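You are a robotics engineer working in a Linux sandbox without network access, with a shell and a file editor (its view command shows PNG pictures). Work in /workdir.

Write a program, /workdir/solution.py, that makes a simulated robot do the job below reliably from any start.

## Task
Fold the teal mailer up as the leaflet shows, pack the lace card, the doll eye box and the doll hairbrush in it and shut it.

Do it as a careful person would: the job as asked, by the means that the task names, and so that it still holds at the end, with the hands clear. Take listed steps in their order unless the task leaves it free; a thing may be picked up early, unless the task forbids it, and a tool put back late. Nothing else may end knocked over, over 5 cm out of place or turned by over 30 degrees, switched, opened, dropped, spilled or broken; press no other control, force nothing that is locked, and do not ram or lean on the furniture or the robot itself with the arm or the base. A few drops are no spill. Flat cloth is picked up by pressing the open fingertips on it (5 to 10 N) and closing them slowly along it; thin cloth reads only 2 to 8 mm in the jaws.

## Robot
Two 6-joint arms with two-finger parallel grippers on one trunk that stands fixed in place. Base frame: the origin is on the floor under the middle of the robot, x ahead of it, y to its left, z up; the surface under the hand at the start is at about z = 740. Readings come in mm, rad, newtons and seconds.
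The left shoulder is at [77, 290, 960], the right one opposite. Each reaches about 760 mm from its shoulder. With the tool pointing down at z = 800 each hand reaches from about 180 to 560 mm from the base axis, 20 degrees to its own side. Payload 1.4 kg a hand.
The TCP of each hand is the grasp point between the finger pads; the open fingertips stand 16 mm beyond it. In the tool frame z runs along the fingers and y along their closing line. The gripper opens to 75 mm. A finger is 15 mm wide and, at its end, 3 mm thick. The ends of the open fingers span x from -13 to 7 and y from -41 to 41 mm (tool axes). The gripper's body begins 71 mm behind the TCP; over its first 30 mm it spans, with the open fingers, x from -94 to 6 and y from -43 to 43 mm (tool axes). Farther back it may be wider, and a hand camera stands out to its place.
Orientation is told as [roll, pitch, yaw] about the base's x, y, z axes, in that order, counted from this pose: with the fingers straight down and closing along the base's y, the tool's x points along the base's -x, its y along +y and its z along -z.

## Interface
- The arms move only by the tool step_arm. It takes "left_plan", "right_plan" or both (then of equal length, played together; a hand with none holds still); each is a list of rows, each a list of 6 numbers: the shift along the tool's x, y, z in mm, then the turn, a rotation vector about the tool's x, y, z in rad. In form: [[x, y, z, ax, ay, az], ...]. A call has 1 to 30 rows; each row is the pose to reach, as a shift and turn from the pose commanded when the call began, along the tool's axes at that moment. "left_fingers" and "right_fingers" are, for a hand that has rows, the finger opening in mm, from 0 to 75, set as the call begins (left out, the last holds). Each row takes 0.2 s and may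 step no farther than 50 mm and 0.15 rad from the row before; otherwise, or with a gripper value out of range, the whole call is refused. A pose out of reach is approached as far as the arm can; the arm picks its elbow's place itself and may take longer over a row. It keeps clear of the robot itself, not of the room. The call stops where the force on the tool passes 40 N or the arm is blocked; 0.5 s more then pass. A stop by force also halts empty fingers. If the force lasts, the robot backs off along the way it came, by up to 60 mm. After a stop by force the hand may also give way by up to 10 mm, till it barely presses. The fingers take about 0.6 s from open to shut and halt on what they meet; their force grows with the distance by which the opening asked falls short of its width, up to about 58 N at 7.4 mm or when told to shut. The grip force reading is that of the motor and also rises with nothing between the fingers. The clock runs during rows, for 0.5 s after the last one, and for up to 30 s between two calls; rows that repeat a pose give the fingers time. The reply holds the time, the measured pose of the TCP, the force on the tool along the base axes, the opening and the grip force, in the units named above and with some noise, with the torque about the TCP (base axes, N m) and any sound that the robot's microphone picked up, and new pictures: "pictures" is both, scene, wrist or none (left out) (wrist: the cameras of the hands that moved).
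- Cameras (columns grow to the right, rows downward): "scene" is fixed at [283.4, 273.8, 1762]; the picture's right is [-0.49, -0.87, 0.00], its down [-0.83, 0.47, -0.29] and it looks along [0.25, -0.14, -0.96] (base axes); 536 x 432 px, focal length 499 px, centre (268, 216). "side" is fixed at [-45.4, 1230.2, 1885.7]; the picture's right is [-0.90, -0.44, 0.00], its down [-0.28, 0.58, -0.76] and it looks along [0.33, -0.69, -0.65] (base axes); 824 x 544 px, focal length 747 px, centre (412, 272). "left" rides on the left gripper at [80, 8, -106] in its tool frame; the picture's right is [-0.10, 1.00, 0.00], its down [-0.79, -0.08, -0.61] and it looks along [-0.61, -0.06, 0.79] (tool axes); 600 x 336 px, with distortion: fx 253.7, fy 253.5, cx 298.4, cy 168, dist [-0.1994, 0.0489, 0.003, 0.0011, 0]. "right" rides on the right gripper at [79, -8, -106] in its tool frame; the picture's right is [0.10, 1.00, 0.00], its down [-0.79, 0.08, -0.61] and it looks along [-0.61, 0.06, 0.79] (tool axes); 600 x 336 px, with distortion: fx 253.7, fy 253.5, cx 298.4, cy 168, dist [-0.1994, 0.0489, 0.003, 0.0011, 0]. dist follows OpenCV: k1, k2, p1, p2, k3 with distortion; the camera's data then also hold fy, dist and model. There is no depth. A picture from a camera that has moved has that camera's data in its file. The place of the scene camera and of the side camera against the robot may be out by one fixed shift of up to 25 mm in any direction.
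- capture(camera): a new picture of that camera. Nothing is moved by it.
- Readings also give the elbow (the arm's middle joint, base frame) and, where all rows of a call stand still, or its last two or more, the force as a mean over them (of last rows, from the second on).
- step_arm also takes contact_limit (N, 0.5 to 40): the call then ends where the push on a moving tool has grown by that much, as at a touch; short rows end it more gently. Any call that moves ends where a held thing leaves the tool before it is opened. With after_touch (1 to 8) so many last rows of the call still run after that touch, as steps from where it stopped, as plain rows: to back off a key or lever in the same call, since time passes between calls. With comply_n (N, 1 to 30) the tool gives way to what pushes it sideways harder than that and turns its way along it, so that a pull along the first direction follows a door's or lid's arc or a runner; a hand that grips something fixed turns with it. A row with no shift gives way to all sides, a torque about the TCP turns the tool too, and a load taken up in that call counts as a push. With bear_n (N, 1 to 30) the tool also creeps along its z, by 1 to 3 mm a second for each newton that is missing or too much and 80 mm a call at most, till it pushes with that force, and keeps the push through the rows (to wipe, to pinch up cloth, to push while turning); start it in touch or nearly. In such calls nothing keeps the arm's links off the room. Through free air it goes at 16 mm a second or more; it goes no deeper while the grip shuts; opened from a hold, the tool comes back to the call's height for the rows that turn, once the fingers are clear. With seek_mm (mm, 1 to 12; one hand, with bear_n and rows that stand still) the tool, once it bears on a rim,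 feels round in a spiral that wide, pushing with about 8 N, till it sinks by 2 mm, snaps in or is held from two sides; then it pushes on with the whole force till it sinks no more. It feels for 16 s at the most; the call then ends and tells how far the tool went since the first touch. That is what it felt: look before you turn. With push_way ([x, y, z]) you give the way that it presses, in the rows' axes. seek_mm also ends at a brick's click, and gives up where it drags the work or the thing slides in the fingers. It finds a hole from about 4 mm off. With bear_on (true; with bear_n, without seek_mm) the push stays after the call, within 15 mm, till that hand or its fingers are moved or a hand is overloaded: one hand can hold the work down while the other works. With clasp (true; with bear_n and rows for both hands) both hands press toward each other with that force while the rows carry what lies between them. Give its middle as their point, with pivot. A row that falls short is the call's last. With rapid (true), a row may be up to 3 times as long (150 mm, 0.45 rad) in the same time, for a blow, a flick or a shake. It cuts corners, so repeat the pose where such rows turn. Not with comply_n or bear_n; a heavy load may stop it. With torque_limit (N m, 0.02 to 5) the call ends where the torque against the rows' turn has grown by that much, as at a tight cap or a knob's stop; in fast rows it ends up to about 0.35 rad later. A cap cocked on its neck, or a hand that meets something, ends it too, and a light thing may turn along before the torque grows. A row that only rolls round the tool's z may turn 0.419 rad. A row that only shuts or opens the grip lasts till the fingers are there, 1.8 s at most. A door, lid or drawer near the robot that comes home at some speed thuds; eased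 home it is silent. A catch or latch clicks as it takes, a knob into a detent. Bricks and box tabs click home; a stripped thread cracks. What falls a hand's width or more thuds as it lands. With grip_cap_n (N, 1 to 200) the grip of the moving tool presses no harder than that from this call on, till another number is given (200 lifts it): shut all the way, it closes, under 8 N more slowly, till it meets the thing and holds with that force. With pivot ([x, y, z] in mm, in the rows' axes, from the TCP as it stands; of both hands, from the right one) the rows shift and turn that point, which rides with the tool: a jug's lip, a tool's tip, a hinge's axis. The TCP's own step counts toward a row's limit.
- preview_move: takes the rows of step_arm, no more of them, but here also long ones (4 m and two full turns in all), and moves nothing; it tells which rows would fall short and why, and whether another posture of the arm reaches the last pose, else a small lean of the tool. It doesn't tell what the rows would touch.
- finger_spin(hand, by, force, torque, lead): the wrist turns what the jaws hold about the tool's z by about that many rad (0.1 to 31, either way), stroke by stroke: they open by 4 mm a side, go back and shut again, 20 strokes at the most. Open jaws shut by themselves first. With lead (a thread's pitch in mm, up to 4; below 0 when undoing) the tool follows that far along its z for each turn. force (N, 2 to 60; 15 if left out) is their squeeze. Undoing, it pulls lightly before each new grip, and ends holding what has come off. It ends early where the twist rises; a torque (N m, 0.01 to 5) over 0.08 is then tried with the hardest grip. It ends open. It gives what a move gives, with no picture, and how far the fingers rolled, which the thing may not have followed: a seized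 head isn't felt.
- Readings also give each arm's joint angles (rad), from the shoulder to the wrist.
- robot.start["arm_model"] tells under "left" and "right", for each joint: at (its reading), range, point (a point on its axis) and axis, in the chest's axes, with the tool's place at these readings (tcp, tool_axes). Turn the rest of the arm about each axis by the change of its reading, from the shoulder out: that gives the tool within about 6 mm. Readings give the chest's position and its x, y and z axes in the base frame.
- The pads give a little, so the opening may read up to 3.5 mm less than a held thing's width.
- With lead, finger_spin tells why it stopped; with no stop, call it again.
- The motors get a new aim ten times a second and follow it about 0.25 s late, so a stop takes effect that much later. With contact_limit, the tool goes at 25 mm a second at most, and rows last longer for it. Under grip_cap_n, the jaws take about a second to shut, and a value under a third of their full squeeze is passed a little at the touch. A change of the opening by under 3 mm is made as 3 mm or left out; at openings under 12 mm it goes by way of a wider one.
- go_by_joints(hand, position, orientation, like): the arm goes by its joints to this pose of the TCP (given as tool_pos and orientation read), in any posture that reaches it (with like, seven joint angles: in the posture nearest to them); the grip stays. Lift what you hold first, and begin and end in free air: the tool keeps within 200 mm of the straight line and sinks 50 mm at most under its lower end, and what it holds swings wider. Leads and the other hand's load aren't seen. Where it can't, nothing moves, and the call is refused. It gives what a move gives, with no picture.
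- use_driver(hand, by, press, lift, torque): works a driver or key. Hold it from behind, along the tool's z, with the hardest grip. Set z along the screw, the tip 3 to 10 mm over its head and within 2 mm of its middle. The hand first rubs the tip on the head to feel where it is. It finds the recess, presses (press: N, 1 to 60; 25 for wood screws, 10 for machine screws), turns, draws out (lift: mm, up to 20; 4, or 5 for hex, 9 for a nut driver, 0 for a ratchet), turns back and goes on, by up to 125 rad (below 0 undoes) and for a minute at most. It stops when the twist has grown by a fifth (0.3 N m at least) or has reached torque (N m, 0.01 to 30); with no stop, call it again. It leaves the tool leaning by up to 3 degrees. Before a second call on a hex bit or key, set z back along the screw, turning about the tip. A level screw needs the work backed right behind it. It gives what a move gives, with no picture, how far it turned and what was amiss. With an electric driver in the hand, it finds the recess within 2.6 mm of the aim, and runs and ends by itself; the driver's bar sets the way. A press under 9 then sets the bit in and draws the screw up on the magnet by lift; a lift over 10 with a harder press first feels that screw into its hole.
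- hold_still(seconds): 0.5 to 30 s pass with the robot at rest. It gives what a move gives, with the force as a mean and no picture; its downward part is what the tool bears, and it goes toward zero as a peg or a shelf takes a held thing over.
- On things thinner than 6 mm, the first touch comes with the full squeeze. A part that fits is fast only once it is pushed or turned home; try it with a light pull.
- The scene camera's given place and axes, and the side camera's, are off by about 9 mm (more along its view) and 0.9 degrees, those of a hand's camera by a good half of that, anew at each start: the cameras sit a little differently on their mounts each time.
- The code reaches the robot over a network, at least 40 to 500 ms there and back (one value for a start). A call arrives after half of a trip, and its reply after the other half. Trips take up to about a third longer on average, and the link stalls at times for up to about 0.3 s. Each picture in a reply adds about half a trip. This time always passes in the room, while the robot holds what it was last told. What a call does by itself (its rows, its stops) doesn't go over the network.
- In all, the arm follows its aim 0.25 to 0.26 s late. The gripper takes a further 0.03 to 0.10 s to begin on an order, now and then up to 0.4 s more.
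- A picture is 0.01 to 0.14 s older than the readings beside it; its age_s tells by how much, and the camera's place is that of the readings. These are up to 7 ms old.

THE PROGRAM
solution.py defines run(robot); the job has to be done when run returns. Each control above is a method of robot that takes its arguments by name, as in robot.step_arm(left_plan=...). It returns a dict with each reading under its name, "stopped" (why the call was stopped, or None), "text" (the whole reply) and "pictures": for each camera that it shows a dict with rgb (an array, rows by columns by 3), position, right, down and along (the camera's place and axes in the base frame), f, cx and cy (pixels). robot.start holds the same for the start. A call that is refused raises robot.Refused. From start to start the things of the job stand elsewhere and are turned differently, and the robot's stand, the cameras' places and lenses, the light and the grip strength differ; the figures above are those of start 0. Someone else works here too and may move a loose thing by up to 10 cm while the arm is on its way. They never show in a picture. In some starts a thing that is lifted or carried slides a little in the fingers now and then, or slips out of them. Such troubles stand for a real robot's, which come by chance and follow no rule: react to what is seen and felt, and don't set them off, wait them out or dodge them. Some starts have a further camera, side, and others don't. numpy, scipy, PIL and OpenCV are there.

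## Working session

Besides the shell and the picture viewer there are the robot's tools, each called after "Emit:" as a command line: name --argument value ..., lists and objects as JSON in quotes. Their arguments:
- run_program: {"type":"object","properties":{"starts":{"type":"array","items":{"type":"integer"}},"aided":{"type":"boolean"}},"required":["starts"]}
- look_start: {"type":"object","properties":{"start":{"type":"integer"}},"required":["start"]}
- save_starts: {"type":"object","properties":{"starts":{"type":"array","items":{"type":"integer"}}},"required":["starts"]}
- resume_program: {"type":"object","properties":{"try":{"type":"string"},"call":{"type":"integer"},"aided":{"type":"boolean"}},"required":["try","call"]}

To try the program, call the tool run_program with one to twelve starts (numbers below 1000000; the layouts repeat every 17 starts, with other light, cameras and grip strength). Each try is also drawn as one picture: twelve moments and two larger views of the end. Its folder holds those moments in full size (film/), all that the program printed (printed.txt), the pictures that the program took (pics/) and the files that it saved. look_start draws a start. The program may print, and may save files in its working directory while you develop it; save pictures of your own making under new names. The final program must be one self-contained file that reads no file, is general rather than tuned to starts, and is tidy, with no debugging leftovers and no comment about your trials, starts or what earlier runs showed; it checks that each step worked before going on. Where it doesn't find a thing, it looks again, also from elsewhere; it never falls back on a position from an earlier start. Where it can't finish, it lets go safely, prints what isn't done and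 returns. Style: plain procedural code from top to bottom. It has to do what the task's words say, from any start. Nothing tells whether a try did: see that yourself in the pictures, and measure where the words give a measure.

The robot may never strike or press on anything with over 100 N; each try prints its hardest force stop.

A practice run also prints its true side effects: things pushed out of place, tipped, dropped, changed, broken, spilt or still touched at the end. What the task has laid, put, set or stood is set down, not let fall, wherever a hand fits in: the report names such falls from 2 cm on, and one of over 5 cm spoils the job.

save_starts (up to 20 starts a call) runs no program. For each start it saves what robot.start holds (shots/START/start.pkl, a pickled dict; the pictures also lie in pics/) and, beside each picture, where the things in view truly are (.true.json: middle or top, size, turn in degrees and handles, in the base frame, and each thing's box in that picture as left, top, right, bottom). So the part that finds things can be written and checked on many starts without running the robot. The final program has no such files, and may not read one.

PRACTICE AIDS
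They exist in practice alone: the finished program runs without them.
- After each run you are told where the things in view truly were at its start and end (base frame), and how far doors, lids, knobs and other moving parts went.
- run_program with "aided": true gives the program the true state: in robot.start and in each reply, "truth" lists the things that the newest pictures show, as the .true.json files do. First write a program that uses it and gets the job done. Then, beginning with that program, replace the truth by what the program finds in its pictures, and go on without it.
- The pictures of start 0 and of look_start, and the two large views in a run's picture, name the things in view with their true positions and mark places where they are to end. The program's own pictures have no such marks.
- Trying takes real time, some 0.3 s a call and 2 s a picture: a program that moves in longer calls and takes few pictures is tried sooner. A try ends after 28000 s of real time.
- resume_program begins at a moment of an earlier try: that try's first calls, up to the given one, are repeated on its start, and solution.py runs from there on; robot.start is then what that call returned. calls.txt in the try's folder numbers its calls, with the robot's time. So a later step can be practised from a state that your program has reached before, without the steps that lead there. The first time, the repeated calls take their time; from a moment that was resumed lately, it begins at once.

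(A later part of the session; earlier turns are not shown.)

View /workdir/tmp/a.png

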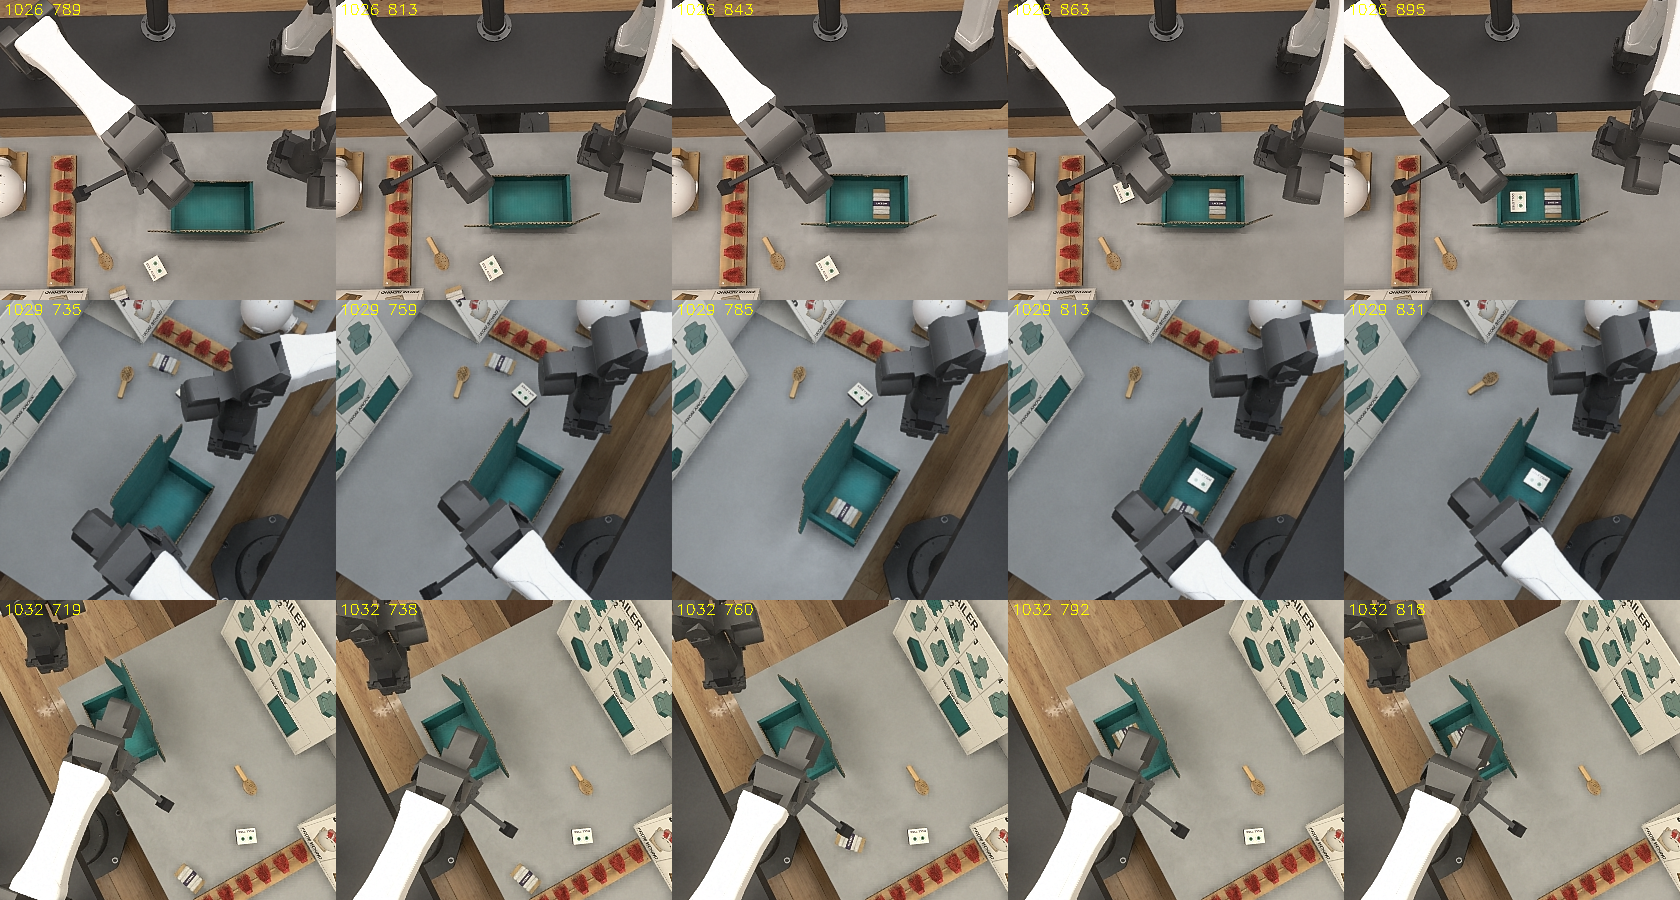

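Emit:
run_program --starts '[1036,1037,1038,1039,1040,1041,1042,1043,1044,1045,1046,1047]'

```text
start 1036: the program ran to its end; ended at 1821 s after 1026 calls; force stops 0; side effects: none; picture: runs/134_start1036/film.png
truly, at the start (base frame, mm): teal mailer middle [369.0, 112.0, 741.0], turned -122.0 degrees; lace card middle [321.0, -270.0, 748.0], turned 26.0 degrees; teal mailer inside top [372.0, 110.0, 743.0], turned -122.0 degrees; doll eye box middle [355.0, -187.0, 748.0], turned -105.0 degrees; doll hairbrush middle [542.0, -216.0, 748.0], turned -110.0 degrees; teal mailer right inner wall middle [256.0, -70.0, 741.0], turned to 0.0 degrees (shut 90.0, open 0.0); teal mailer right front ear middle [222.0, 58.0, 741.0], turned to -0.0 degrees (shut 90.0, open 0.0); teal mailer right outer wall middle [298.0, -3.0, 741.0], turned to -0.0 degrees (shut 90.0, open 0.0); teal mailer front wall middle [285.0, 163.0, 741.0], turned to 0.0 degrees (shut 90.0, open 0.0); teal mailer right wall top middle [277.0, -37.0, 741.0], turned to 0.0 degrees (shut 90.0, open 0.0); pinned hair strip middle [285.0, -358.0, 756.0], turned 180.0 degrees; teal mailer right back ear middle [387.0, -43.0, 741.0], turned to 0.0 degrees (shut 90.0, open 0.0); pinned hair strip middle [341.0, -358.0, 756.0], turned -180.0 degrees; pinned hair strip middle [397.0, -358.0, 756.0], turned -180.0 degrees; teal mailer right lid wing middle [474.0, -87.0, 741.0], turned to 0.0 degrees (shut 90.0, open 0.0); teal mailer back wall middle [452.0, 61.0, 741.0], turned to -0.0 degrees (shut 90.0, open 0.0)
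truly, at the end (base frame, mm): teal mailer middle [387.0, 83.0, 741.0], turned -97.0 degrees; lace card middle [394.0, 124.0, 751.0], turned -7.0 degrees; teal mailer inside top [391.0, 83.0, 743.0], turned -97.0 degrees; doll eye box middle [379.0, 37.0, 751.0], turned 174.0 degrees; doll hairbrush middle [382.0, 82.0, 751.0], turned 174.0 degrees; teal mailer right wall top middle [376.0, -11.0, 815.0], turned to 88.6 degrees (shut 90.0, open 0.0); teal mailer left wall top middle [399.0, 178.0, 815.0], turned to 89.2 degrees (shut 90.0, open 0.0); teal mailer right lid wing middle [378.0, -2.0, 785.0], turned to 91.7 degrees (shut 90.0, open 0.0); teal mailer left front ear middle [365.0, 182.0, 777.0], turned to 89.5 degrees (shut 90.0, open 0.0); teal mailer right outer wall middle [376.0, -14.0, 778.0], turned to 89.6 degrees (shut 90.0, open 0.0); teal mailer left lid wing middle [399.0, 168.0, 785.0], turned to 93.1 degrees (shut 90.0, open 0.0); teal mailer right inner wall middle [376.0, -7.0, 779.0], turned to 90.9 degrees (shut 90.0, open 0.0); teal mailer right front ear middle [342.0, -7.0, 777.0], turned to 89.6 degrees (shut 90.0, open 0.0); teal mailer left outer wall middle [399.0, 181.0, 778.0], turned to 89.6 degrees (shut 90.0, open 0.0); teal mailer left inner wall middle [398.0, 174.0, 779.0], turned to 90.2 degrees (shut 90.0, open 0.0); teal mailer right back ear middle [409.0, -15.0, 776.0], turned to 89.6 degrees (shut 90.0, open 0.0)
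truly, parts that move: teal mailer right inner wall turns from 90 (shut) to 0 (open) degrees: 0 at the start, 0 to 134.8 on the way, 90.9 at the end; teal mailer right front ear turns from 90 (shut) to 0 (open) degrees: -0 at the start, -16.6 to 165.3 on the way, 89.6 at the end; teal mailer right outer wall turns from 90 (shut) to 0 (open) degrees: -0 at the start, -0.1 to 90.4 on the way, 89.6 at the end; teal mailer front wall turns from 90 (shut) to 0 (open) degrees: 0 at the start, 0 to 142.8 on the way, 89.4 at the end; teal mailer right wall top turns from 90 (shut) to 0 (open) degrees: 0 at the start, -1.7 to 91.2 on the way, 88.6 at the end; teal mailer right back ear turns from 90 (shut) to 0 (open) degrees: 0 at the start, -17 to 165.6 on the way, 89.6 at the end; teal mailer right lid wing turns from 90 (shut) to 0 (open) degrees: 0 at the start, 0 to 163.9 on the way, 91.7 at the end; teal mailer back wall turns from 90 (shut) to 0 (open) degrees: -0 at the start, -0.1 to 147.8 on the way, 90.9 at the end

start 1037: the program ran to its end; ended at 1789 s after 1094 calls; force stops 0; side effects: none; picture: runs/134_start1037/film.png
truly, at the start (base frame, mm): teal mailer middle [423.0, 164.0, 741.0], turned -78.0 degrees; lace card middle [583.0, -103.0, 748.0], turned 105.0 degrees; teal mailer inside top [427.0, 165.0, 743.0], turned -78.0 degrees; doll eye box middle [426.0, -138.0, 748.0], turned 176.0 degrees; doll hairbrush middle [680.0, -109.0, 748.0], turned -172.0 degrees; teal mailer front wall middle [328.0, 143.0, 741.0], turned to 0.0 degrees (shut 90.0, open 0.0); teal mailer right front ear middle [356.0, 24.0, 741.0], turned to -0.0 degrees (shut 90.0, open 0.0); teal mailer left front ear middle [303.0, 263.0, 741.0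], turned to -0.0 degrees (shut 90.0, open 0.0); teal mailer right outer wall middle [453.0, 32.0, 741.0], turned to -0.0 degrees (shut 90.0, open 0.0); pinned hair strip middle [385.0, -258.0, 756.0], turned 180.0 degrees; teal mailer left outer wall middle [394.0, 296.0, 741.0], turned to 0.0 degrees (shut 90.0, open 0.0); teal mailer right wall top middle [461.0, -6.0, 741.0], turned to 0.0 degrees (shut 90.0, open 0.0); pinned hair strip middle [441.0, -258.0, 756.0], turned -180.0 degrees; teal mailer back wall middle [519.0, 185.0, 741.0], turned to -0.0 degrees (shut 90.0, open 0.0); teal mailer left wall top middle [386.0, 335.0, 741.0], turned to 0.0 degrees (shut 90.0, open 0.0); teal mailer right inner wall middle [470.0, -45.0, 741.0], turned to 0.0 degrees (shut 90.0, open 0.0)
truly, at the end (base frame, mm): teal mailer middle [385.0, 82.0, 741.0], turned -97.0 degrees; lace card middle [393.0, 120.0, 751.0], turned -7.0 degrees; teal mailer inside top [389.0, 82.0, 743.0], turned -97.0 degrees; doll eye box middle [378.0, 34.0, 751.0], turned 172.0 degrees; doll hairbrush middle [381.0, 75.0, 751.0], turned 173.0 degrees; teal mailer right wall top middle [374.0, -12.0, 815.0], turned to 88.1 degrees (shut 90.0, open 0.0); teal mailer left wall top middle [397.0, 177.0, 815.0], turned to 89.4 degrees (shut 90.0, open 0.0); teal mailer right lid wing middle [376.0, -4.0, 785.0], turned to 91.8 degrees (shut 90.0, open 0.0); teal mailer left front ear middle [363.0, 181.0, 777.0], turned to 89.5 degrees (shut 90.0, open 0.0); teal mailer right outer wall middle [373.0, -16.0, 778.0], turned to 89.6 degrees (shut 90.0, open 0.0); teal mailer right front ear middle [340.0, -8.0, 777.0], turned to 89.6 degrees (shut 90.0, open 0.0); teal mailer right inner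 wall middle [374.0, -9.0, 779.0], turned to 91.4 degrees (shut 90.0, open 0.0); teal mailer left lid wing middle [397.0, 166.0, 785.0], turned to 93.8 degrees (shut 90.0, open 0.0); teal mailer left outer wall middle [397.0, 180.0, 778.0], turned to 89.6 degrees (shut 90.0, open 0.0); teal mailer left inner wall middle [396.0, 173.0, 779.0], turned to 90.0 degrees (shut 90.0, open 0.0); teal mailer right back ear middle [407.0, -16.0, 776.0], turned to 89.6 degrees (shut 90.0, open 0.0)
truly, parts that move: teal mailer front wall turns from 90 (shut) to 0 (open) degrees: 0 at the start, -0.4 to 143.1 on the way, 89.5 at the end; teal mailer right front ear turns from 90 (shut) to 0 (open) degrees: -0 at the start, -17.7 to 164.8 on the way, 89.6 at the end; teal mailer left front ear turns from 90 (shut) to 0 (open) degrees: -0 at the start, -13.1 to 168.7 on the way, 89.5 at the end; teal mailer right outer wall turns from 90 (shut) to 0 (open) degrees: -0 at the start, -0.1 to 90.4 on the way, 89.6 at the end; teal mailer left outer wall turns from 90 (shut) to 0 (open) degrees: 0 at the start, -4.4 to 90.3 on the way, 89.6 at the end; teal mailer right wall top turns from 90 (shut) to 0 (open) degrees: 0 at the start, -1.9 to 91.2 on the way, 88.1 at the end; teal mailer back wall turns from 90 (shut) to 0 (open) degrees: -0 at the start, -0.1 to 146.1 on the way, 90.8 at the end; teal mailer left wall top turns from 90 (shut) to 0 (open) degrees: 0 at the start, -0.6 to 90.5 on the way, 89.4 at the end

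start 1038: the program ran to its end; ended at 2199 s after 1136 calls; force stops 0; side effects: none; picture: runs/134_start1038/film.png
truly, at the start (base frame, mm): teal mailer middle [345.0, 261.0, 741.0], turned -66.0 degrees; lace card middle [525.0, -63.0, 748.0], turned 119.0 degrees; teal mailer inside top [349.0, 262.0, 743.0], turned -66.0 degrees; doll eye box middle [437.0, -121.0, 748.0], turned 162.0 degrees; doll hairbrush middle [600.0, -67.0, 748.0], turned 96.0 degrees; teal mailer front wall middle [255.0, 221.0, 741.0], turned to 0.0 degrees (shut 90.0, open 0.0); pinned hair strip middle [285.0, -496.0, 756.0], turned 0.0 degrees; pinned hair strip middle [341.0, -496.0, 756.0], turned 0.0 degrees; teal mailer right front ear middle [306.0, 109.0, 741.0], turned to -0.0 degrees (shut 90.0, open 0.0); teal mailer back wall middle [435.0, 300.0, 741.0], turned to -0.0 degrees (shut 90.0, open 0.0); teal mailer right outer wall middle [399.0, 137.0, 741.0], turned to -0.0 degrees (shut 90.0, open 0.0); teal mailer left front ear middle [207.0, 334.0, 741.0], turned to -0.0 degrees (shut 90.0, open 0.0); pinned hair strip middle [397.0, -496.0, 756.0], turned 0.0 degrees; teal mailer left outer wall middle [291.0, 384.0, 741.0], turned to 0.0 degrees (shut 90.0, open 0.0); teal mailer right wall top middle [415.0, 101.0, 741.0], turned to 0.0 degrees (shut 90.0, open 0.0); teal mailer right back ear middle [483.0, 187.0, 741.0], turned to 0.0 degrees (shut 90.0, open 0.0)
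truly, at the end (base frame, mm): teal mailer middle [394.0, 86.0, 741.0], turned -96.0 degrees; teal mailer inside top [398.0, 85.0, 743.0], turned -96.0 degrees; doll eye box middle [389.0, 39.0, 751.0], turned 173.0 degrees; doll hairbrush middle [389.0, 82.0, 751.0], turned 174.0 degrees; teal mailer right wall top middle [384.0, -9.0, 815.0], turned to 89.0 degrees (shut 90.0, open 0.0); teal mailer left wall top middle [404.0, 181.0, 815.0], turned to 89.0 degrees (shut 90.0, open 0.0); teal mailer right lid wing middle [387.0, 1.0, 785.0], turned to 93.0 degrees (shut 90.0, open 0.0); teal mailer right outer wall middle [384.0, -12.0, 778.0], turned to 89.6 degrees (shut 90.0, open 0.0); teal mailer left front ear middle [370.0, 184.0, 777.0], turned to 89.6 degrees (shut 90.0, open 0.0); teal mailer right front ear middle [350.0, -5.0, 777.0], turned to 89.6 degrees (shut 90.0, open 0.0); teal mailer right inner wall middle [384.0, -5.0, 779.0], turned to 90.4 degrees (shut 90.0, open 0.0); teal mailer left lid wing middle [404.0, 170.0, 785.0], turned to 95.3 degrees (shut 90.0, open 0.0); teal mailer left outer wall middle [404.0, 184.0, 778.0], turned to 89.6 degrees (shut 90.0, open 0.0); teal mailer left inner wall middle [403.0, 177.0, 779.0], turned to 90.5 degrees (shut 90.0, open 0.0); teal mailer right back ear middle [417.0, -12.0, 776.0], turned to 89.6 degrees (shut 90.0, open 0.0); teal mailer left back ear middle [437.0, 177.0, 776.0], turned to 89.6 degrees (shut 90.0, open 0.0)
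truly, parts that move: teal mailer front wall turns from 90 (shut) to 0 (open) degrees: 0 at the start, 0 to 143.8 on the way, 89.6 at the end; teal mailer right front ear turns from 90 (shut) to 0 (open) degrees: -0 at the start, -18.2 to 164.3 on the way, 89.6 at the end; teal mailer back wall turns from 90 (shut) to 0 (open) degrees: -0 at the start, -0.1 to 147.7 on the way, 90.7 at the end; teal mailer right outer wall turns from 90 (shut) to 0 (open) degrees: -0 at the start, -0.1 to 90.4 on the way, 89.6 at the end; teal mailer left front ear turns from 90 (shut) to 0 (open) degrees: -0 at the start, -16.4 to 167.3 on the way, 89.6 at the end; teal mailer left outer wall turns from 90 (shut) to 0 (open) degrees: 0 at the start, -2.6 to 90.5 on the way, 89.6 at the end; teal mailer right wall top turns from 90 (shut) to 0 (open) degrees: 0 at the start, -0.4 to 91.1 on the way, 89 at the end; teal mailer right back ear turns from 90 (shut) to 0 (open) degrees: 0 at the start, -24.4 to 165.7 on the way, 89.6 at the end

start 1039: the program ran to its end; ended at 2032 s after 1165 calls; force stops 0; side effects: none; picture: runs/134_start1039/film.png
truly, at the start (base frame, mm): teal mailer middle [395.0, 256.0, 741.0], turned -108.0 degrees; lace card middle [441.0, -95.0, 748.0], turned -62.0 degrees; teal mailer inside top [398.0, 254.0, 743.0], turned -108.0 degrees; doll eye box middle [340.0, -52.0, 748.0], turned -15.0 degrees; doll hairbrush middle [452.0, -4.0, 748.0], turned -174.0 degrees; pinned hair strip middle [335.0, -496.0, 756.0], turned 0.0 degrees; pinned hair strip middle [391.0, -496.0, 756.0], turned 0.0 degrees; pinned hair strip middle [447.0, -496.0, 756.0], turned 0.0 degrees; teal mailer front wall middle [302.0, 286.0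, 741.0], turned to 0.0 degrees (shut 90.0, open 0.0); pinned hair strip middle [335.0, -208.0, 756.0], turned -180.0 degrees; teal mailer right front ear middle [265.0, 169.0, 741.0], turned to -0.0 degrees (shut 90.0, open 0.0); pinned hair strip middle [391.0, -208.0, 756.0], turned -180.0 degrees; teal mailer right outer wall middle [353.0, 127.0, 741.0], turned to -0.0 degrees (shut 90.0, open 0.0); pinned hair strip middle [503.0, -496.0, 756.0], turned 0.0 degrees; teal mailer right wall top middle [341.0, 89.0, 741.0], turned to 0.0 degrees (shut 90.0, open 0.0); pinned hair strip middle [447.0, -208.0, 756.0], turned -180.0 degrees
truly, at the end (base frame, mm): teal mailer middle [410.0, 82.0, 741.0], turned -97.0 degrees; lace card middle [420.0, 121.0, 751.0], turned 173.0 degrees; teal mailer inside top [414.0, 81.0, 743.0], turned -97.0 degrees; doll eye box middle [409.0, 33.0, 751.0], turned -9.0 degrees; doll hairbrush middle [405.0, 76.0, 751.0], turned 174.0 degrees; teal mailer right wall top middle [399.0, -13.0, 815.0], turned to 88.7 degrees (shut 90.0, open 0.0); teal mailer left wall top middle [422.0, 176.0, 815.0], turned to 88.8 degrees (shut 90.0, open 0.0); teal mailer left front ear middle [388.0, 180.0, 777.0], turned to 89.5 degrees (shut 90.0, open 0.0); teal mailer right lid wing middle [401.0, -5.0, 785.0], turned to 90.6 degrees (shut 90.0, open 0.0); teal mailer right outer wall middle [398.0, -16.0, 778.0], turned to 89.6 degrees (shut 90.0, open 0.0); teal mailer left lid wing middle [422.0, 166.0, 785.0], turned to 92.9 degrees (shut 90.0, open 0.0); teal mailer right inner wall middle [399.0, -9.0, 779.0], turned to 90.8 degrees (shut 90.0, open 0.0); teal mailer right front ear middle [365.0, -9.0, 777.0], turned to 89.5 degrees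 (shut 90.0, open 0.0); teal mailer left outer wall middle [422.0, 179.0, 778.0], turned to 89.6 degrees (shut 90.0, open 0.0); teal mailer left inner wall middle [421.0, 172.0, 779.0], turned to 90.6 degrees (shut 90.0, open 0.0); teal mailer right back ear middle [432.0, -17.0, 776.0], turned to 89.6 degrees (shut 90.0, open 0.0)
truly, parts that move: teal mailer front wall turns from 90 (shut) to 0 (open) degrees: 0 at the start, 0 to 142.1 on the way, 89.4 at the end; teal mailer right front ear turns from 90 (shut) to 0 (open) degrees: -0 at the start, -14 to 165.2 on the way, 89.5 at the end; teal mailer right outer wall turns from 90 (shut) to 0 (open) degrees: -0 at the start, -0.1 to 90.4 on the way, 89.6 at the end; teal mailer right wall top turns from 90 (shut) to 0 (open) degrees: 0 at the start, -3.9 to 91.7 on the way, 88.7 at the end; teal mailer left front ear turns from 90 (shut) to 0 (open) degrees: -0 at the start, -14 to 169.5 on the way, 89.5 at the end; teal mailer left outer wall turns from 90 (shut) to 0 (open) degrees: 0 at the start, -2.8 to 90.3 on the way, 89.6 at the end; teal mailer left wall top turns from 90 (shut) to 0 (open) degrees: 0 at the start, -0.4 to 90.8 on the way, 88.8 at the end; teal mailer left inner wall turns from 90 (shut) to 0 (open) degrees: 0 at the start, 0 to 135.2 on the way, 90.6 at the end
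Backing off: there is no room to put the doll hairbrush aside
Backing off: there is no room to put the doll hairbrush aside
Backing off: there is no room to put the doll hairbrush aside

start 1040: the program ran to its end; ended at 1775 s after 1044 calls; force stops 0; side effects: none; picture: runs/134_start1040/film.png
truly, at the start (base frame, mm): teal mailer middle [411.0, 272.0, 741.0], turned -114.0 degrees; lace card middle [502.0, -104.0, 748.0], turned -152.0 degrees; teal mailer inside top [414.0, 271.0, 743.0], turned -114.0 degrees; doll eye box middle [338.0, -16.0, 748.0], turned 75.0 degrees; doll hairbrush middle [656.0, -59.0, 748.0], turned -79.0 degrees; pinned hair strip middle [391.0, -496.0, 756.0], turned 0.0 degrees; pinned hair strip middle [335.0, -496.0, 756.0], turned 0.0 degrees; pinned hair strip middle [447.0, -496.0, 756.0], turned 0.0 degrees; pinned hair strip middle [503.0, -496.0, 756.0], turned 0.0 degrees; pinned hair strip middle [559.0, -496.0, 756.0], turned 0.0 degrees; teal mailer right front ear middle [273.0, 200.0, 741.0], turned to -0.0 degrees (shut 90.0, open 0.0); teal mailer front wall middle [321.0, 312.0, 741.0], turned to 0.0 degrees (shut 90.0, open 0.0); teal mailer right outer wall middle [356.0, 149.0, 741.0], turned to -0.0 degrees (shut 90.0, open 0.0); cracked eye middle [400.0, -690.0, 757.0], turned -90.0 degrees; pinned hair strip middle [615.0, -496.0, 756.0], turned 0.0 degrees; pinned hair strip middle [391.0, -208.0, 756.0], turned -180.0 degrees
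truly, at the end (base frame, mm): teal mailer middle [390.0, 86.0, 741.0], turned -98.0 degrees; lace card middle [400.0, 127.0, 751.0], turned 171.0 degrees; teal mailer inside top [394.0, 85.0, 743.0], turned -98.0 degrees; doll eye box middle [387.0, 39.0, 751.0], turned -9.0 degrees; doll hairbrush middle [387.0, 83.0, 751.0], turned 173.0 degrees; teal mailer right wall top middle [378.0, -9.0, 815.0], turned to 88.9 degrees (shut 90.0, open 0.0); teal mailer left wall top middle [403.0, 180.0, 815.0], turned to 89.2 degrees (shut 90.0, open 0.0); teal mailer right lid wing middle [380.0, 0.0, 785.0], turned to 91.8 degrees (shut 90.0, open 0.0); teal mailer right outer wall middle [377.0, -12.0, 778.0], turned to 89.6 degrees (shut 90.0, open 0.0); teal mailer right inner wall middle [378.0, -5.0, 779.0], turned to 90.5 degrees (shut 90.0, open 0.0); teal mailer right front ear middle [344.0, -4.0, 777.0], turned to 89.5 degrees (shut 90.0, open 0.0); teal mailer left front ear middle [369.0, 185.0, 777.0], turned to 89.5 degrees (shut 90.0, open 0.0); teal mailer left lid wing middle [403.0, 170.0, 785.0], turned to 93.7 degrees (shut 90.0, open 0.0); teal mailer left outer wall middle [403.0, 183.0, 778.0], turned to 89.6 degrees (shut 90.0, open 0.0); teal mailer right back ear middle [411.0, -13.0, 776.0], turned to 89.6 degrees (shut 90.0, open 0.0); teal mailer left inner wall middle [402.0, 176.0, 779.0], turned to 90.2 degrees (shut 90.0, open 0.0)
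truly, parts that move: teal mailer right front ear turns from 90 (shut) to 0 (open) degrees: -0 at the start, -17.8 to 166.7 on the way, 89.5 at the end; teal mailer front wall turns from 90 (shut) to 0 (open) degrees: 0 at the start, 0 to 143.5 on the way, 89.4 at the end; teal mailer right outer wall turns from 90 (shut) to 0 (open) degrees: -0 at the start, -0.1 to 90.4 on the way, 89.6 at the end; teal mailer left front ear turns from 90 (shut) to 0 (open) degrees: -0 at the start, -14.6 to 166.6 on the way, 89.5 at the end; teal mailer left outer wall turns from 90 (shut) to 0 (open) degrees: 0 at the start, -2.8 to 90.3 on the way, 89.6 at the end; teal mailer left wall top turns from 90 (shut) to 0 (open) degrees: 0 at the start, -0.8 to 90.8 on the way, 89.2 at the end; teal mailer right back ear turns from 90 (shut) to 0 (open) degrees: 0 at the start, -20.7 to 161.1 on the way, 89.6 at the end; teal mailer back wall turns from 90 (shut) to 0 (open) degrees: -0 at the start, -0.1 to 146.3 on the way, 90.9 at the end

start 1041: the program ran to its end; ended at 1775 s after 1020 calls; force stops 0; side effects: none; picture: runs/134_start1041/film.png
truly, at the start (base frame, mm): teal mailer middle [348.0, 66.0, 741.0], turned -96.0 degrees; lace card middle [428.0, -190.0, 748.0], turned 67.0 degrees; teal mailer inside top [352.0, 66.0, 743.0], turned -96.0 degrees; doll eye box middle [310.0, -267.0, 748.0], turned 141.0 degrees; doll hairbrush middle [561.0, -211.0, 748.0], turned -106.0 degrees; teal mailer front wall middle [251.0, 77.0, 741.0], turned to 0.0 degrees (shut 90.0, open 0.0); teal mailer right front ear middle [239.0, -45.0, 741.0], turned to -0.0 degrees (shut 90.0, open 0.0); teal mailer right outer wall middle [334.0, -68.0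, 741.0], turned to 0.0 degrees (shut 90.0, open 0.0); teal mailer left front ear middle [265.0, 199.0, 741.0], turned to -0.0 degrees (shut 90.0, open 0.0); teal mailer left outer wall middle [363.0, 201.0, 741.0], turned to 0.0 degrees (shut 90.0, open 0.0); teal mailer right wall top middle [330.0, -108.0, 741.0], turned to 0.0 degrees (shut 90.0, open 0.0); teal mailer back wall middle [446.0, 56.0, 741.0], turned to -0.0 degrees (shut 90.0, open 0.0); pinned hair strip middle [335.0, -408.0, 756.0], turned 180.0 degrees; teal mailer right back ear middle [431.0, -66.0, 741.0], turned to 0.0 degrees (shut 90.0, open 0.0); teal mailer left wall top middle [367.0, 240.0, 741.0], turned to 0.0 degrees (shut 90.0, open 0.0); teal mailer right inner wall middle [326.0, -147.0, 741.0], turned to 0.0 degrees (shut 90.0, open 0.0)
truly, at the end (base frame, mm): teal mailer middle [393.0, 87.0, 741.0], turned -97.0 degrees; lace card middle [404.0, 127.0, 751.0], turned -7.0 degrees; teal mailer inside top [397.0, 86.0, 743.0], turned -97.0 degrees; doll hairbrush middle [388.0, 81.0, 751.0], turned 174.0 degrees; teal mailer right wall top middle [382.0, -8.0, 815.0], turned to 88.8 degrees (shut 90.0, open 0.0); teal mailer left wall top middle [404.0, 181.0, 815.0], turned to 89.3 degrees (shut 90.0, open 0.0); teal mailer left front ear middle [370.0, 185.0, 777.0], turned to 89.5 degrees (shut 90.0, open 0.0); teal mailer right lid wing middle [384.0, 2.0, 785.0], turned to 93.9 degrees (shut 90.0, open 0.0); teal mailer left lid wing middle [404.0, 171.0, 785.0], turned to 93.7 degrees (shut 90.0, open 0.0); teal mailer right outer wall middle [382.0, -11.0, 778.0], turned to 89.6 degrees (shut 90.0, open 0.0); teal mailer left outer wall middle [405.0, 184.0, 778.0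], turned to 89.6 degrees (shut 90.0, open 0.0); teal mailer right inner wall middle [382.0, -4.0, 779.0], turned to 90.7 degrees (shut 90.0, open 0.0); teal mailer right front ear middle [348.0, -4.0, 777.0], turned to 89.5 degrees (shut 90.0, open 0.0); teal mailer left inner wall middle [404.0, 177.0, 779.0], turned to 90.2 degrees (shut 90.0, open 0.0); teal mailer right back ear middle [415.0, -12.0, 776.0], turned to 89.6 degrees (shut 90.0, open 0.0); teal mailer left back ear middle [437.0, 177.0, 776.0], turned to 89.6 degrees (shut 90.0, open 0.0)
truly, parts that move: teal mailer front wall turns from 90 (shut) to 0 (open) degrees: 0 at the start, 0 to 143.5 on the way, 89.4 at the end; teal mailer right front ear turns from 90 (shut) to 0 (open) degrees: -0 at the start, -17.7 to 169 on the way, 89.5 at the end; teal mailer right outer wall turns from 90 (shut) to 0 (open) degrees: 0 at the start, -0.1 to 90.4 on the way, 89.6 at the end; teal mailer left front ear turns from 90 (shut) to 0 (open) degrees: -0 at the start, -14.4 to 168.2 on the way, 89.5 at the end; teal mailer left outer wall turns from 90 (shut) to 0 (open) degrees: 0 at the start, -5.4 to 91.5 on the way, 89.6 at the end; teal mailer right wall top turns from 90 (shut) to 0 (open) degrees: 0 at the start, -0.9 to 91.2 on the way, 88.8 at the end; teal mailer back wall turns from 90 (shut) to 0 (open) degrees: -0 at the start, -0.1 to 146 on the way, 90.9 at the end; teal mailer right back ear turns from 90 (shut) to 0 (open) degrees: 0 at the start, -20 to 163 on the way, 89.6 at the end

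start 1042: the program ran to its end; ended at 1688 s after 991 calls; force stops 0; side effects: none; picture: runs/134_start1042/film.png
truly, at the start (base frame, mm): teal mailer middle [386.0, 19.0, 741.0], turned -92.0 degrees; lace card middle [515.0, -240.0, 748.0], turned 31.0 degrees; teal mailer inside top [390.0, 19.0, 743.0], turned -92.0 degrees; doll eye box middle [673.0, -175.0, 748.0], turned -64.0 degrees; doll hairbrush middle [595.0, -211.0, 748.0], turned -94.0 degrees; teal mailer left front ear middle [293.0, 145.0, 741.0], turned to -0.0 degrees (shut 90.0, open 0.0); teal mailer front wall middle [288.0, 23.0, 741.0], turned to 0.0 degrees (shut 90.0, open 0.0); teal mailer left outer wall middle [391.0, 154.0, 741.0], turned to 0.0 degrees (shut 90.0, open 0.0); teal mailer left wall top middle [392.0, 194.0, 741.0], turned to 0.0 degrees (shut 90.0, open 0.0); teal mailer right front ear middle [285.0, -100.0, 741.0], turned to -0.0 degrees (shut 90.0, open 0.0); teal mailer right wall top middle [379.0, -156.0, 741.0], turned to 0.0 degrees (shut 90.0, open 0.0); teal mailer right inner wall middle [378.0, -195.0, 741.0], turned to 0.0 degrees (shut 90.0, open 0.0); teal mailer right outer wall middle [381.0, -116.0, 741.0], turned to -0.0 degrees (shut 90.0, open 0.0); teal mailer left inner wall middle [393.0, 233.0, 741.0], turned to 0.0 degrees (shut 90.0, open 0.0); teal mailer left back ear middle [487.0, 138.0, 741.0], turned to 0.0 degrees (shut 90.0, open 0.0); teal mailer back wall middle [484.0, 15.0, 741.0], turned to -0.0 degrees (shut 90.0, open 0.0)
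truly, at the end (base frame, mm): teal mailer middle [394.0, 82.0, 741.0], turned -100.0 degrees; lace card middle [401.0, 121.0, 751.0], turned -8.0 degrees; teal mailer inside top [398.0, 81.0, 743.0], turned -100.0 degrees; doll eye box middle [383.0, 36.0, 751.0], turned 170.0 degrees; doll hairbrush middle [388.0, 78.0, 751.0], turned 170.0 degrees; teal mailer right wall top middle [378.0, -12.0, 815.0], turned to 86.0 degrees (shut 90.0, open 0.0); teal mailer left wall top middle [410.0, 176.0, 815.0], turned to 85.4 degrees (shut 90.0, open 0.0); teal mailer right lid wing middle [380.0, -2.0, 788.0], turned to 93.3 degrees (shut 90.0, open 0.0); teal mailer right outer wall middle [378.0, -15.0, 778.0], turned to 89.6 degrees (shut 90.0, open 0.0); teal mailer right inner wall middle [379.0, -8.0, 779.0], turned to 93.4 degrees (shut 90.0, open 0.0); teal mailer left front ear middle [376.0, 181.0, 777.0], turned to 89.5 degrees (shut 90.0, open 0.0); teal mailer left lid wing middle [408.0, 166.0, 788.0], turned to 93.6 degrees (shut 90.0, open 0.0); teal mailer right front ear middle [345.0, -6.0, 777.0], turned to 89.5 degrees (shut 90.0, open 0.0); teal mailer right back ear middle [411.0, -17.0, 776.0], turned to 89.6 degrees (shut 90.0, open 0.0); teal mailer left outer wall middle [410.0, 179.0, 778.0], turned to 89.6 degrees (shut 90.0, open 0.0); teal mailer left inner wall middle [409.0, 172.0, 779.0], turned to 94.0 degrees (shut 90.0, open 0.0)
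truly, parts that move: teal mailer left front ear turns from 90 (shut) to 0 (open) degrees: -0 at the start, -14 to 167.6 on the way, 89.5 at the end; teal mailer front wall turns from 90 (shut) to 0 (open) degrees: 0 at the start, 0 to 143.3 on the way, 89.3 at the end; teal mailer left outer wall turns from 90 (shut) to 0 (open) degrees: 0 at the start, -3.2 to 90.4 on the way, 89.6 at the end; teal mailer left wall top turns from 90 (shut) to 0 (open) degrees: 0 at the start, -0.6 to 91.1 on the way, 85.4 at the end; teal mailer right front ear turns from 90 (shut) to 0 (open) degrees: -0 at the start, -17.6 to 163.8 on the way, 89.5 at the end; teal mailer right wall top turns from 90 (shut) to 0 (open) degrees: 0 at the start, -1.1 to 90.1 on the way, 86 at the end; teal mailer right inner wall turns from 90 (shut) to 0 (open) degrees: 0 at the start, -0.1 to 134.4 on the way, 93.4 at the end; teal mailer right outer wall turns from 90 (shut) to 0 (open) degrees: -0 at the start, -0.1 to 90.4 on the way, 89.6 at the end
Backing off: the right fingers are held up

start 1043: the program ran to its end; ended at 1930 s after 1111 calls; force stops 0; side effects: none; picture: runs/134_start1043/film.png
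truly, at the start (base frame, mm): teal mailer middle [356.0, 173.0, 741.0], turned -100.0 degrees; lace card middle [530.0, -49.0, 748.0], turned 79.0 degrees; teal mailer inside top [360.0, 172.0, 743.0], turned -100.0 degrees; doll eye box middle [437.0, -75.0, 748.0], turned -10.0 degrees; doll hairbrush middle [514.0, -160.0, 748.0], turned 29.0 degrees; teal mailer front wall middle [260.0, 190.0, 741.0], turned to 0.0 degrees (shut 90.0, open 0.0); teal mailer right inner wall middle [318.0, -38.0, 741.0], turned to 0.0 degrees (shut 90.0, open 0.0); teal mailer right front ear middle [239.0, 69.0, 741.0], turned to -0.0 degrees (shut 90.0, open 0.0); teal mailer right outer wall middle [332.0, 40.0, 741.0], turned to -0.0 degrees (shut 90.0, open 0.0); pinned hair strip middle [285.0, -258.0, 756.0], turned 180.0 degrees; pinned hair strip middle [341.0, -258.0, 756.0], turned -180.0 degrees; teal mailer right wall top middle [325.0, 1.0, 741.0], turned to 0.0 degrees (shut 90.0, open 0.0); pinned hair strip middle [397.0, -258.0, 756.0], turned -180.0 degrees; teal mailer back wall middle [452.0, 156.0, 741.0], turned to -0.0 degrees (shut 90.0, open 0.0); teal mailer right back ear middle [429.0, 35.0, 741.0], turned to 0.0 degrees (shut 90.0, open 0.0); pinned hair strip middle [453.0, -258.0, 756.0], turned -180.0 degrees
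truly, at the end (base frame, mm): teal mailer middle [396.0, 87.0, 741.0], turned -97.0 degrees; lace card middle [409.0, 129.0, 751.0], turned -8.0 degrees; teal mailer inside top [400.0, 86.0, 743.0], turned -97.0 degrees; doll eye box middle [392.0, 41.0, 751.0], turned -9.0 degrees; doll hairbrush middle [395.0, 83.0, 751.0], turned -7.0 degrees; teal mailer right wall top middle [385.0, -8.0, 815.0], turned to 89.5 degrees (shut 90.0, open 0.0); teal mailer left wall top middle [408.0, 181.0, 815.0], turned to 89.0 degrees (shut 90.0, open 0.0); teal mailer right lid wing middle [387.0, 0.0, 785.0], turned to 89.9 degrees (shut 90.0, open 0.0); teal mailer right outer wall middle [384.0, -11.0, 778.0], turned to 89.6 degrees (shut 90.0, open 0.0); teal mailer left front ear middle [374.0, 185.0, 777.0], turned to 89.5 degrees (shut 90.0, open 0.0); teal mailer right front ear middle [351.0, -3.0, 777.0], turned to 89.5 degrees (shut 90.0, open 0.0); teal mailer right inner wall middle [385.0, -4.0, 779.0], turned to 90.0 degrees (shut 90.0, open 0.0); teal mailer left lid wing middle [408.0, 172.0, 785.0], turned to 92.4 degrees (shut 90.0, open 0.0); teal mailer left outer wall middle [409.0, 185.0, 778.0], turned to 89.6 degrees (shut 90.0, open 0.0); teal mailer left inner wall middle [408.0, 178.0, 779.0], turned to 90.4 degrees (shut 90.0, open 0.0); teal mailer right back ear middle [418.0, -12.0, 776.0], turned to 89.6 degrees (shut 90.0, open 0.0)
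truly, parts that move: teal mailer front wall turns from 90 (shut) to 0 (open) degrees: 0 at the start, 0 to 143.7 on the way, 89.4 at the end; teal mailer right inner wall turns from 90 (shut) to 0 (open) degrees: 0 at the start, 0 to 138.4 on the way, 90 at the end; teal mailer right front ear turns from 90 (shut) to 0 (open) degrees: -0 at the start, -18.1 to 163.8 on the way, 89.5 at the end; teal mailer right outer wall turns from 90 (shut) to 0 (open) degrees: -0 at the start, -0.1 to 90.4 on the way, 89.6 at the end; teal mailer right wall top turns from 90 (shut) to 0 (open) degrees: 0 at the start, -0.7 to 91.5 on the way, 89.5 at the end; teal mailer back wall turns from 90 (shut) to 0 (open) degrees: -0 at the start, -0.1 to 147 on the way, 90.9 at the end; teal mailer right back ear turns from 90 (shut) to 0 (open) degrees: 0 at the start, -21.9 to 165.1 on the way, 89.6 at the end; teal mailer left front ear turns from 90 (shut) to 0 (open) degrees: -0 at the start, -14.9 to 165.9 on the way, 89.5 at the end

start 1044: the program ran to its end; ended at 1971 s after 1098 calls; force stops 1, the hardest at 40 N; side effects: none; picture: runs/134_start1044/film.png
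truly, at the start (base frame, mm): teal mailer middle [401.0, 214.0, 741.0], turned -94.0 degrees; lace card middle [416.0, -129.0, 748.0], turned 164.0 degrees; teal mailer inside top [405.0, 214.0, 743.0], turned -94.0 degrees; doll eye box middle [659.0, 10.0, 748.0], turned 60.0 degrees; doll hairbrush middle [569.0, -65.0, 748.0], turned -63.0 degrees; teal mailer front wall middle [304.0, 220.0, 741.0], turned to 0.0 degrees (shut 90.0, open 0.0); teal mailer right inner wall middle [387.0, 0.0, 741.0], turned to 0.0 degrees (shut 90.0, open 0.0); teal mailer left front ear middle [313.0, 343.0, 741.0], turned to -0.0 degrees (shut 90.0, open 0.0); teal mailer right front ear middle [297.0, 98.0, 741.0], turned to -0.0 degrees (shut 90.0, open 0.0); pinned hair strip middle [335.0, -258.0, 756.0], turned -180.0 degrees; pinned hair strip middle [391.0, -258.0, 756.0], turned -180.0 degrees; teal mailer left outer wall middle [410.0, 349.0, 741.0], turned to 0.0 degrees (shut 90.0, open 0.0); teal mailer right outer wall middle [393.0, 79.0, 741.0], turned to -0.0 degrees (shut 90.0, open 0.0); teal mailer right wall top middle [390.0, 39.0, 741.0], turned to 0.0 degrees (shut 90.0, open 0.0); teal mailer back wall middle [499.0, 208.0, 741.0], turned to -0.0 degrees (shut 90.0, open 0.0); pinned hair strip middle [447.0, -258.0, 756.0], turned -180.0 degrees
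truly, at the end (base frame, mm): teal mailer middle [408.0, 84.0, 741.0], turned -97.0 degrees; lace card middle [419.0, 124.0, 751.0], turned 173.0 degrees; doll eye box middle [402.0, 36.0, 751.0], turned -8.0 degrees; doll hairbrush middle [408.0, 79.0, 751.0], turned -9.0 degrees; teal mailer right wall top middle [396.0, -10.0, 815.0], turned to 89.1 degrees (shut 90.0, open 0.0); teal mailer left wall top middle [419.0, 179.0, 815.0], turned to 89.2 degrees (shut 90.0, open 0.0); teal mailer right lid wing middle [399.0, -1.0, 785.0], turned to 93.2 degrees (shut 90.0, open 0.0); teal mailer left front ear middle [385.0, 183.0, 777.0], turned to 89.5 degrees (shut 90.0, open 0.0); teal mailer right outer wall middle [396.0, -14.0, 778.0], turned to 89.6 degrees (shut 90.0, open 0.0); teal mailer left lid wing middle [419.0, 169.0, 785.0], turned to 92.7 degrees (shut 90.0, open 0.0); teal mailer right inner wall middle [397.0, -7.0, 779.0], turned to 90.3 degrees (shut 90.0, open 0.0); teal mailer right front ear middle [362.0, -6.0, 777.0], turned to 89.5 degrees (shut 90.0, open 0.0); teal mailer left outer wall middle [420.0, 182.0, 778.0], turned to 89.6 degrees (shut 90.0, open 0.0); teal mailer left inner wall middle [419.0, 175.0, 779.0], turned to 90.2 degrees (shut 90.0, open 0.0); teal mailer left back ear middle [452.0, 174.0, 776.0], turned to 89.6 degrees (shut 90.0, open 0.0); teal mailer lid middle [408.0, 84.0, 812.0], turned to 91.2 degrees (shut 90.0, open 0.0)
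truly, parts that move: teal mailer front wall turns from 90 (shut) to 0 (open) degrees: 0 at the start, 0 to 143.2 on the way, 89.4 at the end; teal mailer right inner wall turns from 90 (shut) to 0 (open) degrees: 0 at the start, 0 to 135.4 on the way, 90.3 at the end; teal mailer left front ear turns from 90 (shut) to 0 (open) degrees: -0 at the start, -15.7 to 167 on the way, 89.5 at the end; teal mailer right front ear turns from 90 (shut) to 0 (open) degrees: -0 at the start, -15.9 to 163.5 on the way, 89.5 at the end; teal mailer left outer wall turns from 90 (shut) to 0 (open) degrees: 0 at the start, -1.6 to 90.4 on the way, 89.6 at the end; teal mailer right outer wall turns from 90 (shut) to 0 (open) degrees: -0 at the start, -0.1 to 90.4 on the way, 89.6 at the end; teal mailer right wall top turns from 90 (shut) to 0 (open) degrees: 0 at the start, -0.6 to 91.3 on the way, 89.1 at the end; teal mailer back wall turns from 90 (shut) to 0 (open) degrees: -0 at the start, -0.1 to 147.5 on the way, 90.9 at the end
Backing off: stopped in row 3 (right hand): the force on the tool passed its limit at 40 N (the readings are from after the stop); the commanded pose is now the measured one

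start 1045: the program ran to its end; ended at 1799 s after 1093 calls; force stops 0; side effects: none; picture: runs/134_start1045/film.png
truly, at the start (base frame, mm): teal mailer middle [358.0, 182.0, 741.0], turned -101.0 degrees; lace card middle [587.0, -33.0, 748.0], turned 124.0 degrees; teal mailer inside top [362.0, 181.0, 743.0], turned -101.0 degrees; doll eye box middle [625.0, -129.0, 748.0], turned -101.0 degrees; doll hairbrush middle [439.0, -142.0, 748.0], turned 34.0 degrees; teal mailer front wall middle [262.0, 201.0, 741.0], turned to 0.0 degrees (shut 90.0, open 0.0); teal mailer right outer wall middle [332.0, 50.0, 741.0], turned to 0.0 degrees (shut 90.0, open 0.0); teal mailer right front ear middle [239.0, 81.0, 741.0], turned to -0.0 degrees (shut 90.0, open 0.0); teal mailer right wall top middle [324.0, 10.0, 741.0], turned to 0.0 degrees (shut 90.0, open 0.0); teal mailer back wall middle [454.0, 163.0, 741.0], turned to -0.0 degrees (shut 90.0, open 0.0); teal mailer right back ear middle [429.0, 43.0, 741.0], turned to 0.0 degrees (shut 90.0, open 0.0); teal mailer right inner wall middle [316.0, -28.0, 741.0], turned to 0.0 degrees (shut 90.0, open 0.0); teal mailer left front ear middle [287.0, 321.0, 741.0], turned to -0.0 degrees (shut 90.0, open 0.0); pinned hair strip middle [335.0, -258.0, 756.0], turned 180.0 degrees; teal mailer left outer wall middle [385.0, 314.0, 741.0], turned to 0.0 degrees (shut 90.0, open 0.0); pinned hair strip middle [391.0, -258.0, 756.0], turned -180.0 degrees
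truly, at the end (base frame, mm): teal mailer middle [395.0, 80.0, 741.0], turned -96.0 degrees; lace card middle [401.0, 121.0, 751.0], turned 173.0 degrees; teal mailer inside top [399.0, 79.0, 743.0], turned -96.0 degrees; doll eye box middle [390.0, 33.0, 751.0], turned 174.0 degrees; doll hairbrush middle [396.0, 76.0, 751.0], turned -6.0 degrees; teal mailer right wall top middle [385.0, -15.0, 815.0], turned to 88.2 degrees (shut 90.0, open 0.0); teal mailer left wall top middle [405.0, 174.0, 815.0], turned to 89.2 degrees (shut 90.0, open 0.0); teal mailer right lid wing middle [388.0, -7.0, 785.0], turned to 90.8 degrees (shut 90.0, open 0.0); teal mailer left front ear middle [371.0, 178.0, 777.0], turned to 89.5 degrees (shut 90.0, open 0.0); teal mailer right outer wall middle [385.0, -18.0, 778.0], turned to 89.6 degrees (shut 90.0, open 0.0); teal mailer left lid wing middle [406.0, 165.0, 785.0], turned to 91.9 degrees (shut 90.0, open 0.0); teal mailer right front ear middle [351.0, -11.0, 777.0], turned to 89.5 degrees (shut 90.0, open 0.0); teal mailer right inner wall middle [386.0, -11.0, 779.0], turned to 91.3 degrees (shut 90.0, open 0.0); teal mailer left outer wall middle [405.0, 178.0, 778.0], turned to 89.6 degrees (shut 90.0, open 0.0); teal mailer left inner wall middle [405.0, 171.0, 779.0], turned to 90.3 degrees (shut 90.0, open 0.0); teal mailer right back ear middle [418.0, -18.0, 776.0], turned to 89.6 degrees (shut 90.0, open 0.0)
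truly, parts that move: teal mailer front wall turns from 90 (shut) to 0 (open) degrees: 0 at the start, 0 to 142.4 on the way, 89.4 at the end; teal mailer right outer wall turns from 90 (shut) to 0 (open) degrees: 0 at the start, -0.1 to 90.4 on the way, 89.6 at the end; teal mailer right front ear turns from 90 (shut) to 0 (open) degrees: -0 at the start, -14.8 to 165.1 on the way, 89.5 at the end; teal mailer right wall top turns from 90 (shut) to 0 (open) degrees: 0 at the start, -0.9 to 91.4 on the way, 88.2 at the end; teal mailer back wall turns from 90 (shut) to 0 (open) degrees: -0 at the start, -0.1 to 146.5 on the way, 90.8 at the end; teal mailer right back ear turns from 90 (shut) to 0 (open) degrees: 0 at the start, -20.5 to 163.6 on the way, 89.6 at the end; teal mailer right inner wall turns from 90 (shut) to 0 (open) degrees: 0 at the start, 0 to 134.3 on the way, 91.3 at the end; teal mailer left front ear turns from 90 (shut) to 0 (open) degrees: -0 at the start, -14.6 to 167.5 on the way, 89.5 at the end

start 1046: the program ran to its end; ended at 1978 s after 1097 calls; force stops 0; side effects: none; picture: runs/134_start1046/film.png
truly, at the start (base frame, mm): teal mailer middle [433.0, 156.0, 741.0], turned -84.0 degrees; lace card middle [368.0, -194.0, 748.0], turned -175.0 degrees; teal mailer inside top [437.0, 157.0, 743.0], turned -84.0 degrees; doll eye box middle [521.0, -173.0, 748.0], turned -14.0 degrees; doll hairbrush middle [681.0, -121.0, 748.0], turned -73.0 degrees; teal mailer front wall middle [336.0, 146.0, 741.0], turned to 0.0 degrees (shut 90.0, open 0.0); teal mailer right front ear middle [350.0, 24.0, 741.0], turned to -0.0 degrees (shut 90.0, open 0.0); teal mailer left front ear middle [324.0, 268.0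, 741.0], turned to -0.0 degrees (shut 90.0, open 0.0); teal mailer right inner wall middle [456.0, -56.0, 741.0], turned to 0.0 degrees (shut 90.0, open 0.0); teal mailer right outer wall middle [448.0, 22.0, 741.0], turned to -0.0 degrees (shut 90.0, open 0.0); pinned hair strip middle [385.0, -308.0, 756.0], turned 180.0 degrees; teal mailer right wall top middle [452.0, -17.0, 741.0], turned to 0.0 degrees (shut 90.0, open 0.0); teal mailer left outer wall middle [419.0, 291.0, 741.0], turned to 0.0 degrees (shut 90.0, open 0.0); pinned hair strip middle [441.0, -308.0, 756.0], turned -180.0 degrees; teal mailer back wall middle [531.0, 167.0, 741.0], turned to -0.0 degrees (shut 90.0, open 0.0); teal mailer left wall top middle [415.0, 330.0, 741.0], turned to 0.0 degrees (shut 90.0, open 0.0)
truly, at the end (base frame, mm): teal mailer middle [404.0, 79.0, 741.0], turned -99.0 degrees; lace card middle [413.0, 117.0, 751.0], turned 171.0 degrees; teal mailer inside top [408.0, 79.0, 743.0], turned -99.0 degrees; doll eye box middle [397.0, 32.0, 751.0], turned -10.0 degrees; doll hairbrush middle [400.0, 73.0, 751.0], turned 171.0 degrees; teal mailer right wall top middle [390.0, -15.0, 815.0], turned to 89.2 degrees (shut 90.0, open 0.0); teal mailer left wall top middle [419.0, 173.0, 815.0], turned to 89.4 degrees (shut 90.0, open 0.0); teal mailer right lid wing middle [392.0, -6.0, 785.0], turned to 91.1 degrees (shut 90.0, open 0.0); teal mailer left front ear middle [385.0, 178.0, 777.0], turned to 89.5 degrees (shut 90.0, open 0.0); teal mailer right outer wall middle [389.0, -18.0, 778.0], turned to 89.6 degrees (shut 90.0, open 0.0); teal mailer left lid wing middle [419.0, 163.0, 785.0], turned to 93.5 degrees (shut 90.0, open 0.0); teal mailer right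 inner wall middle [390.0, -11.0, 779.0], turned to 90.2 degrees (shut 90.0, open 0.0); teal mailer right front ear middle [356.0, -10.0, 777.0], turned to 89.6 degrees (shut 90.0, open 0.0); teal mailer left outer wall middle [420.0, 176.0, 778.0], turned to 89.6 degrees (shut 90.0, open 0.0); teal mailer left inner wall middle [419.0, 169.0, 779.0], turned to 90.0 degrees (shut 90.0, open 0.0); teal mailer right back ear middle [423.0, -20.0, 776.0], turned to 89.6 degrees (shut 90.0, open 0.0)
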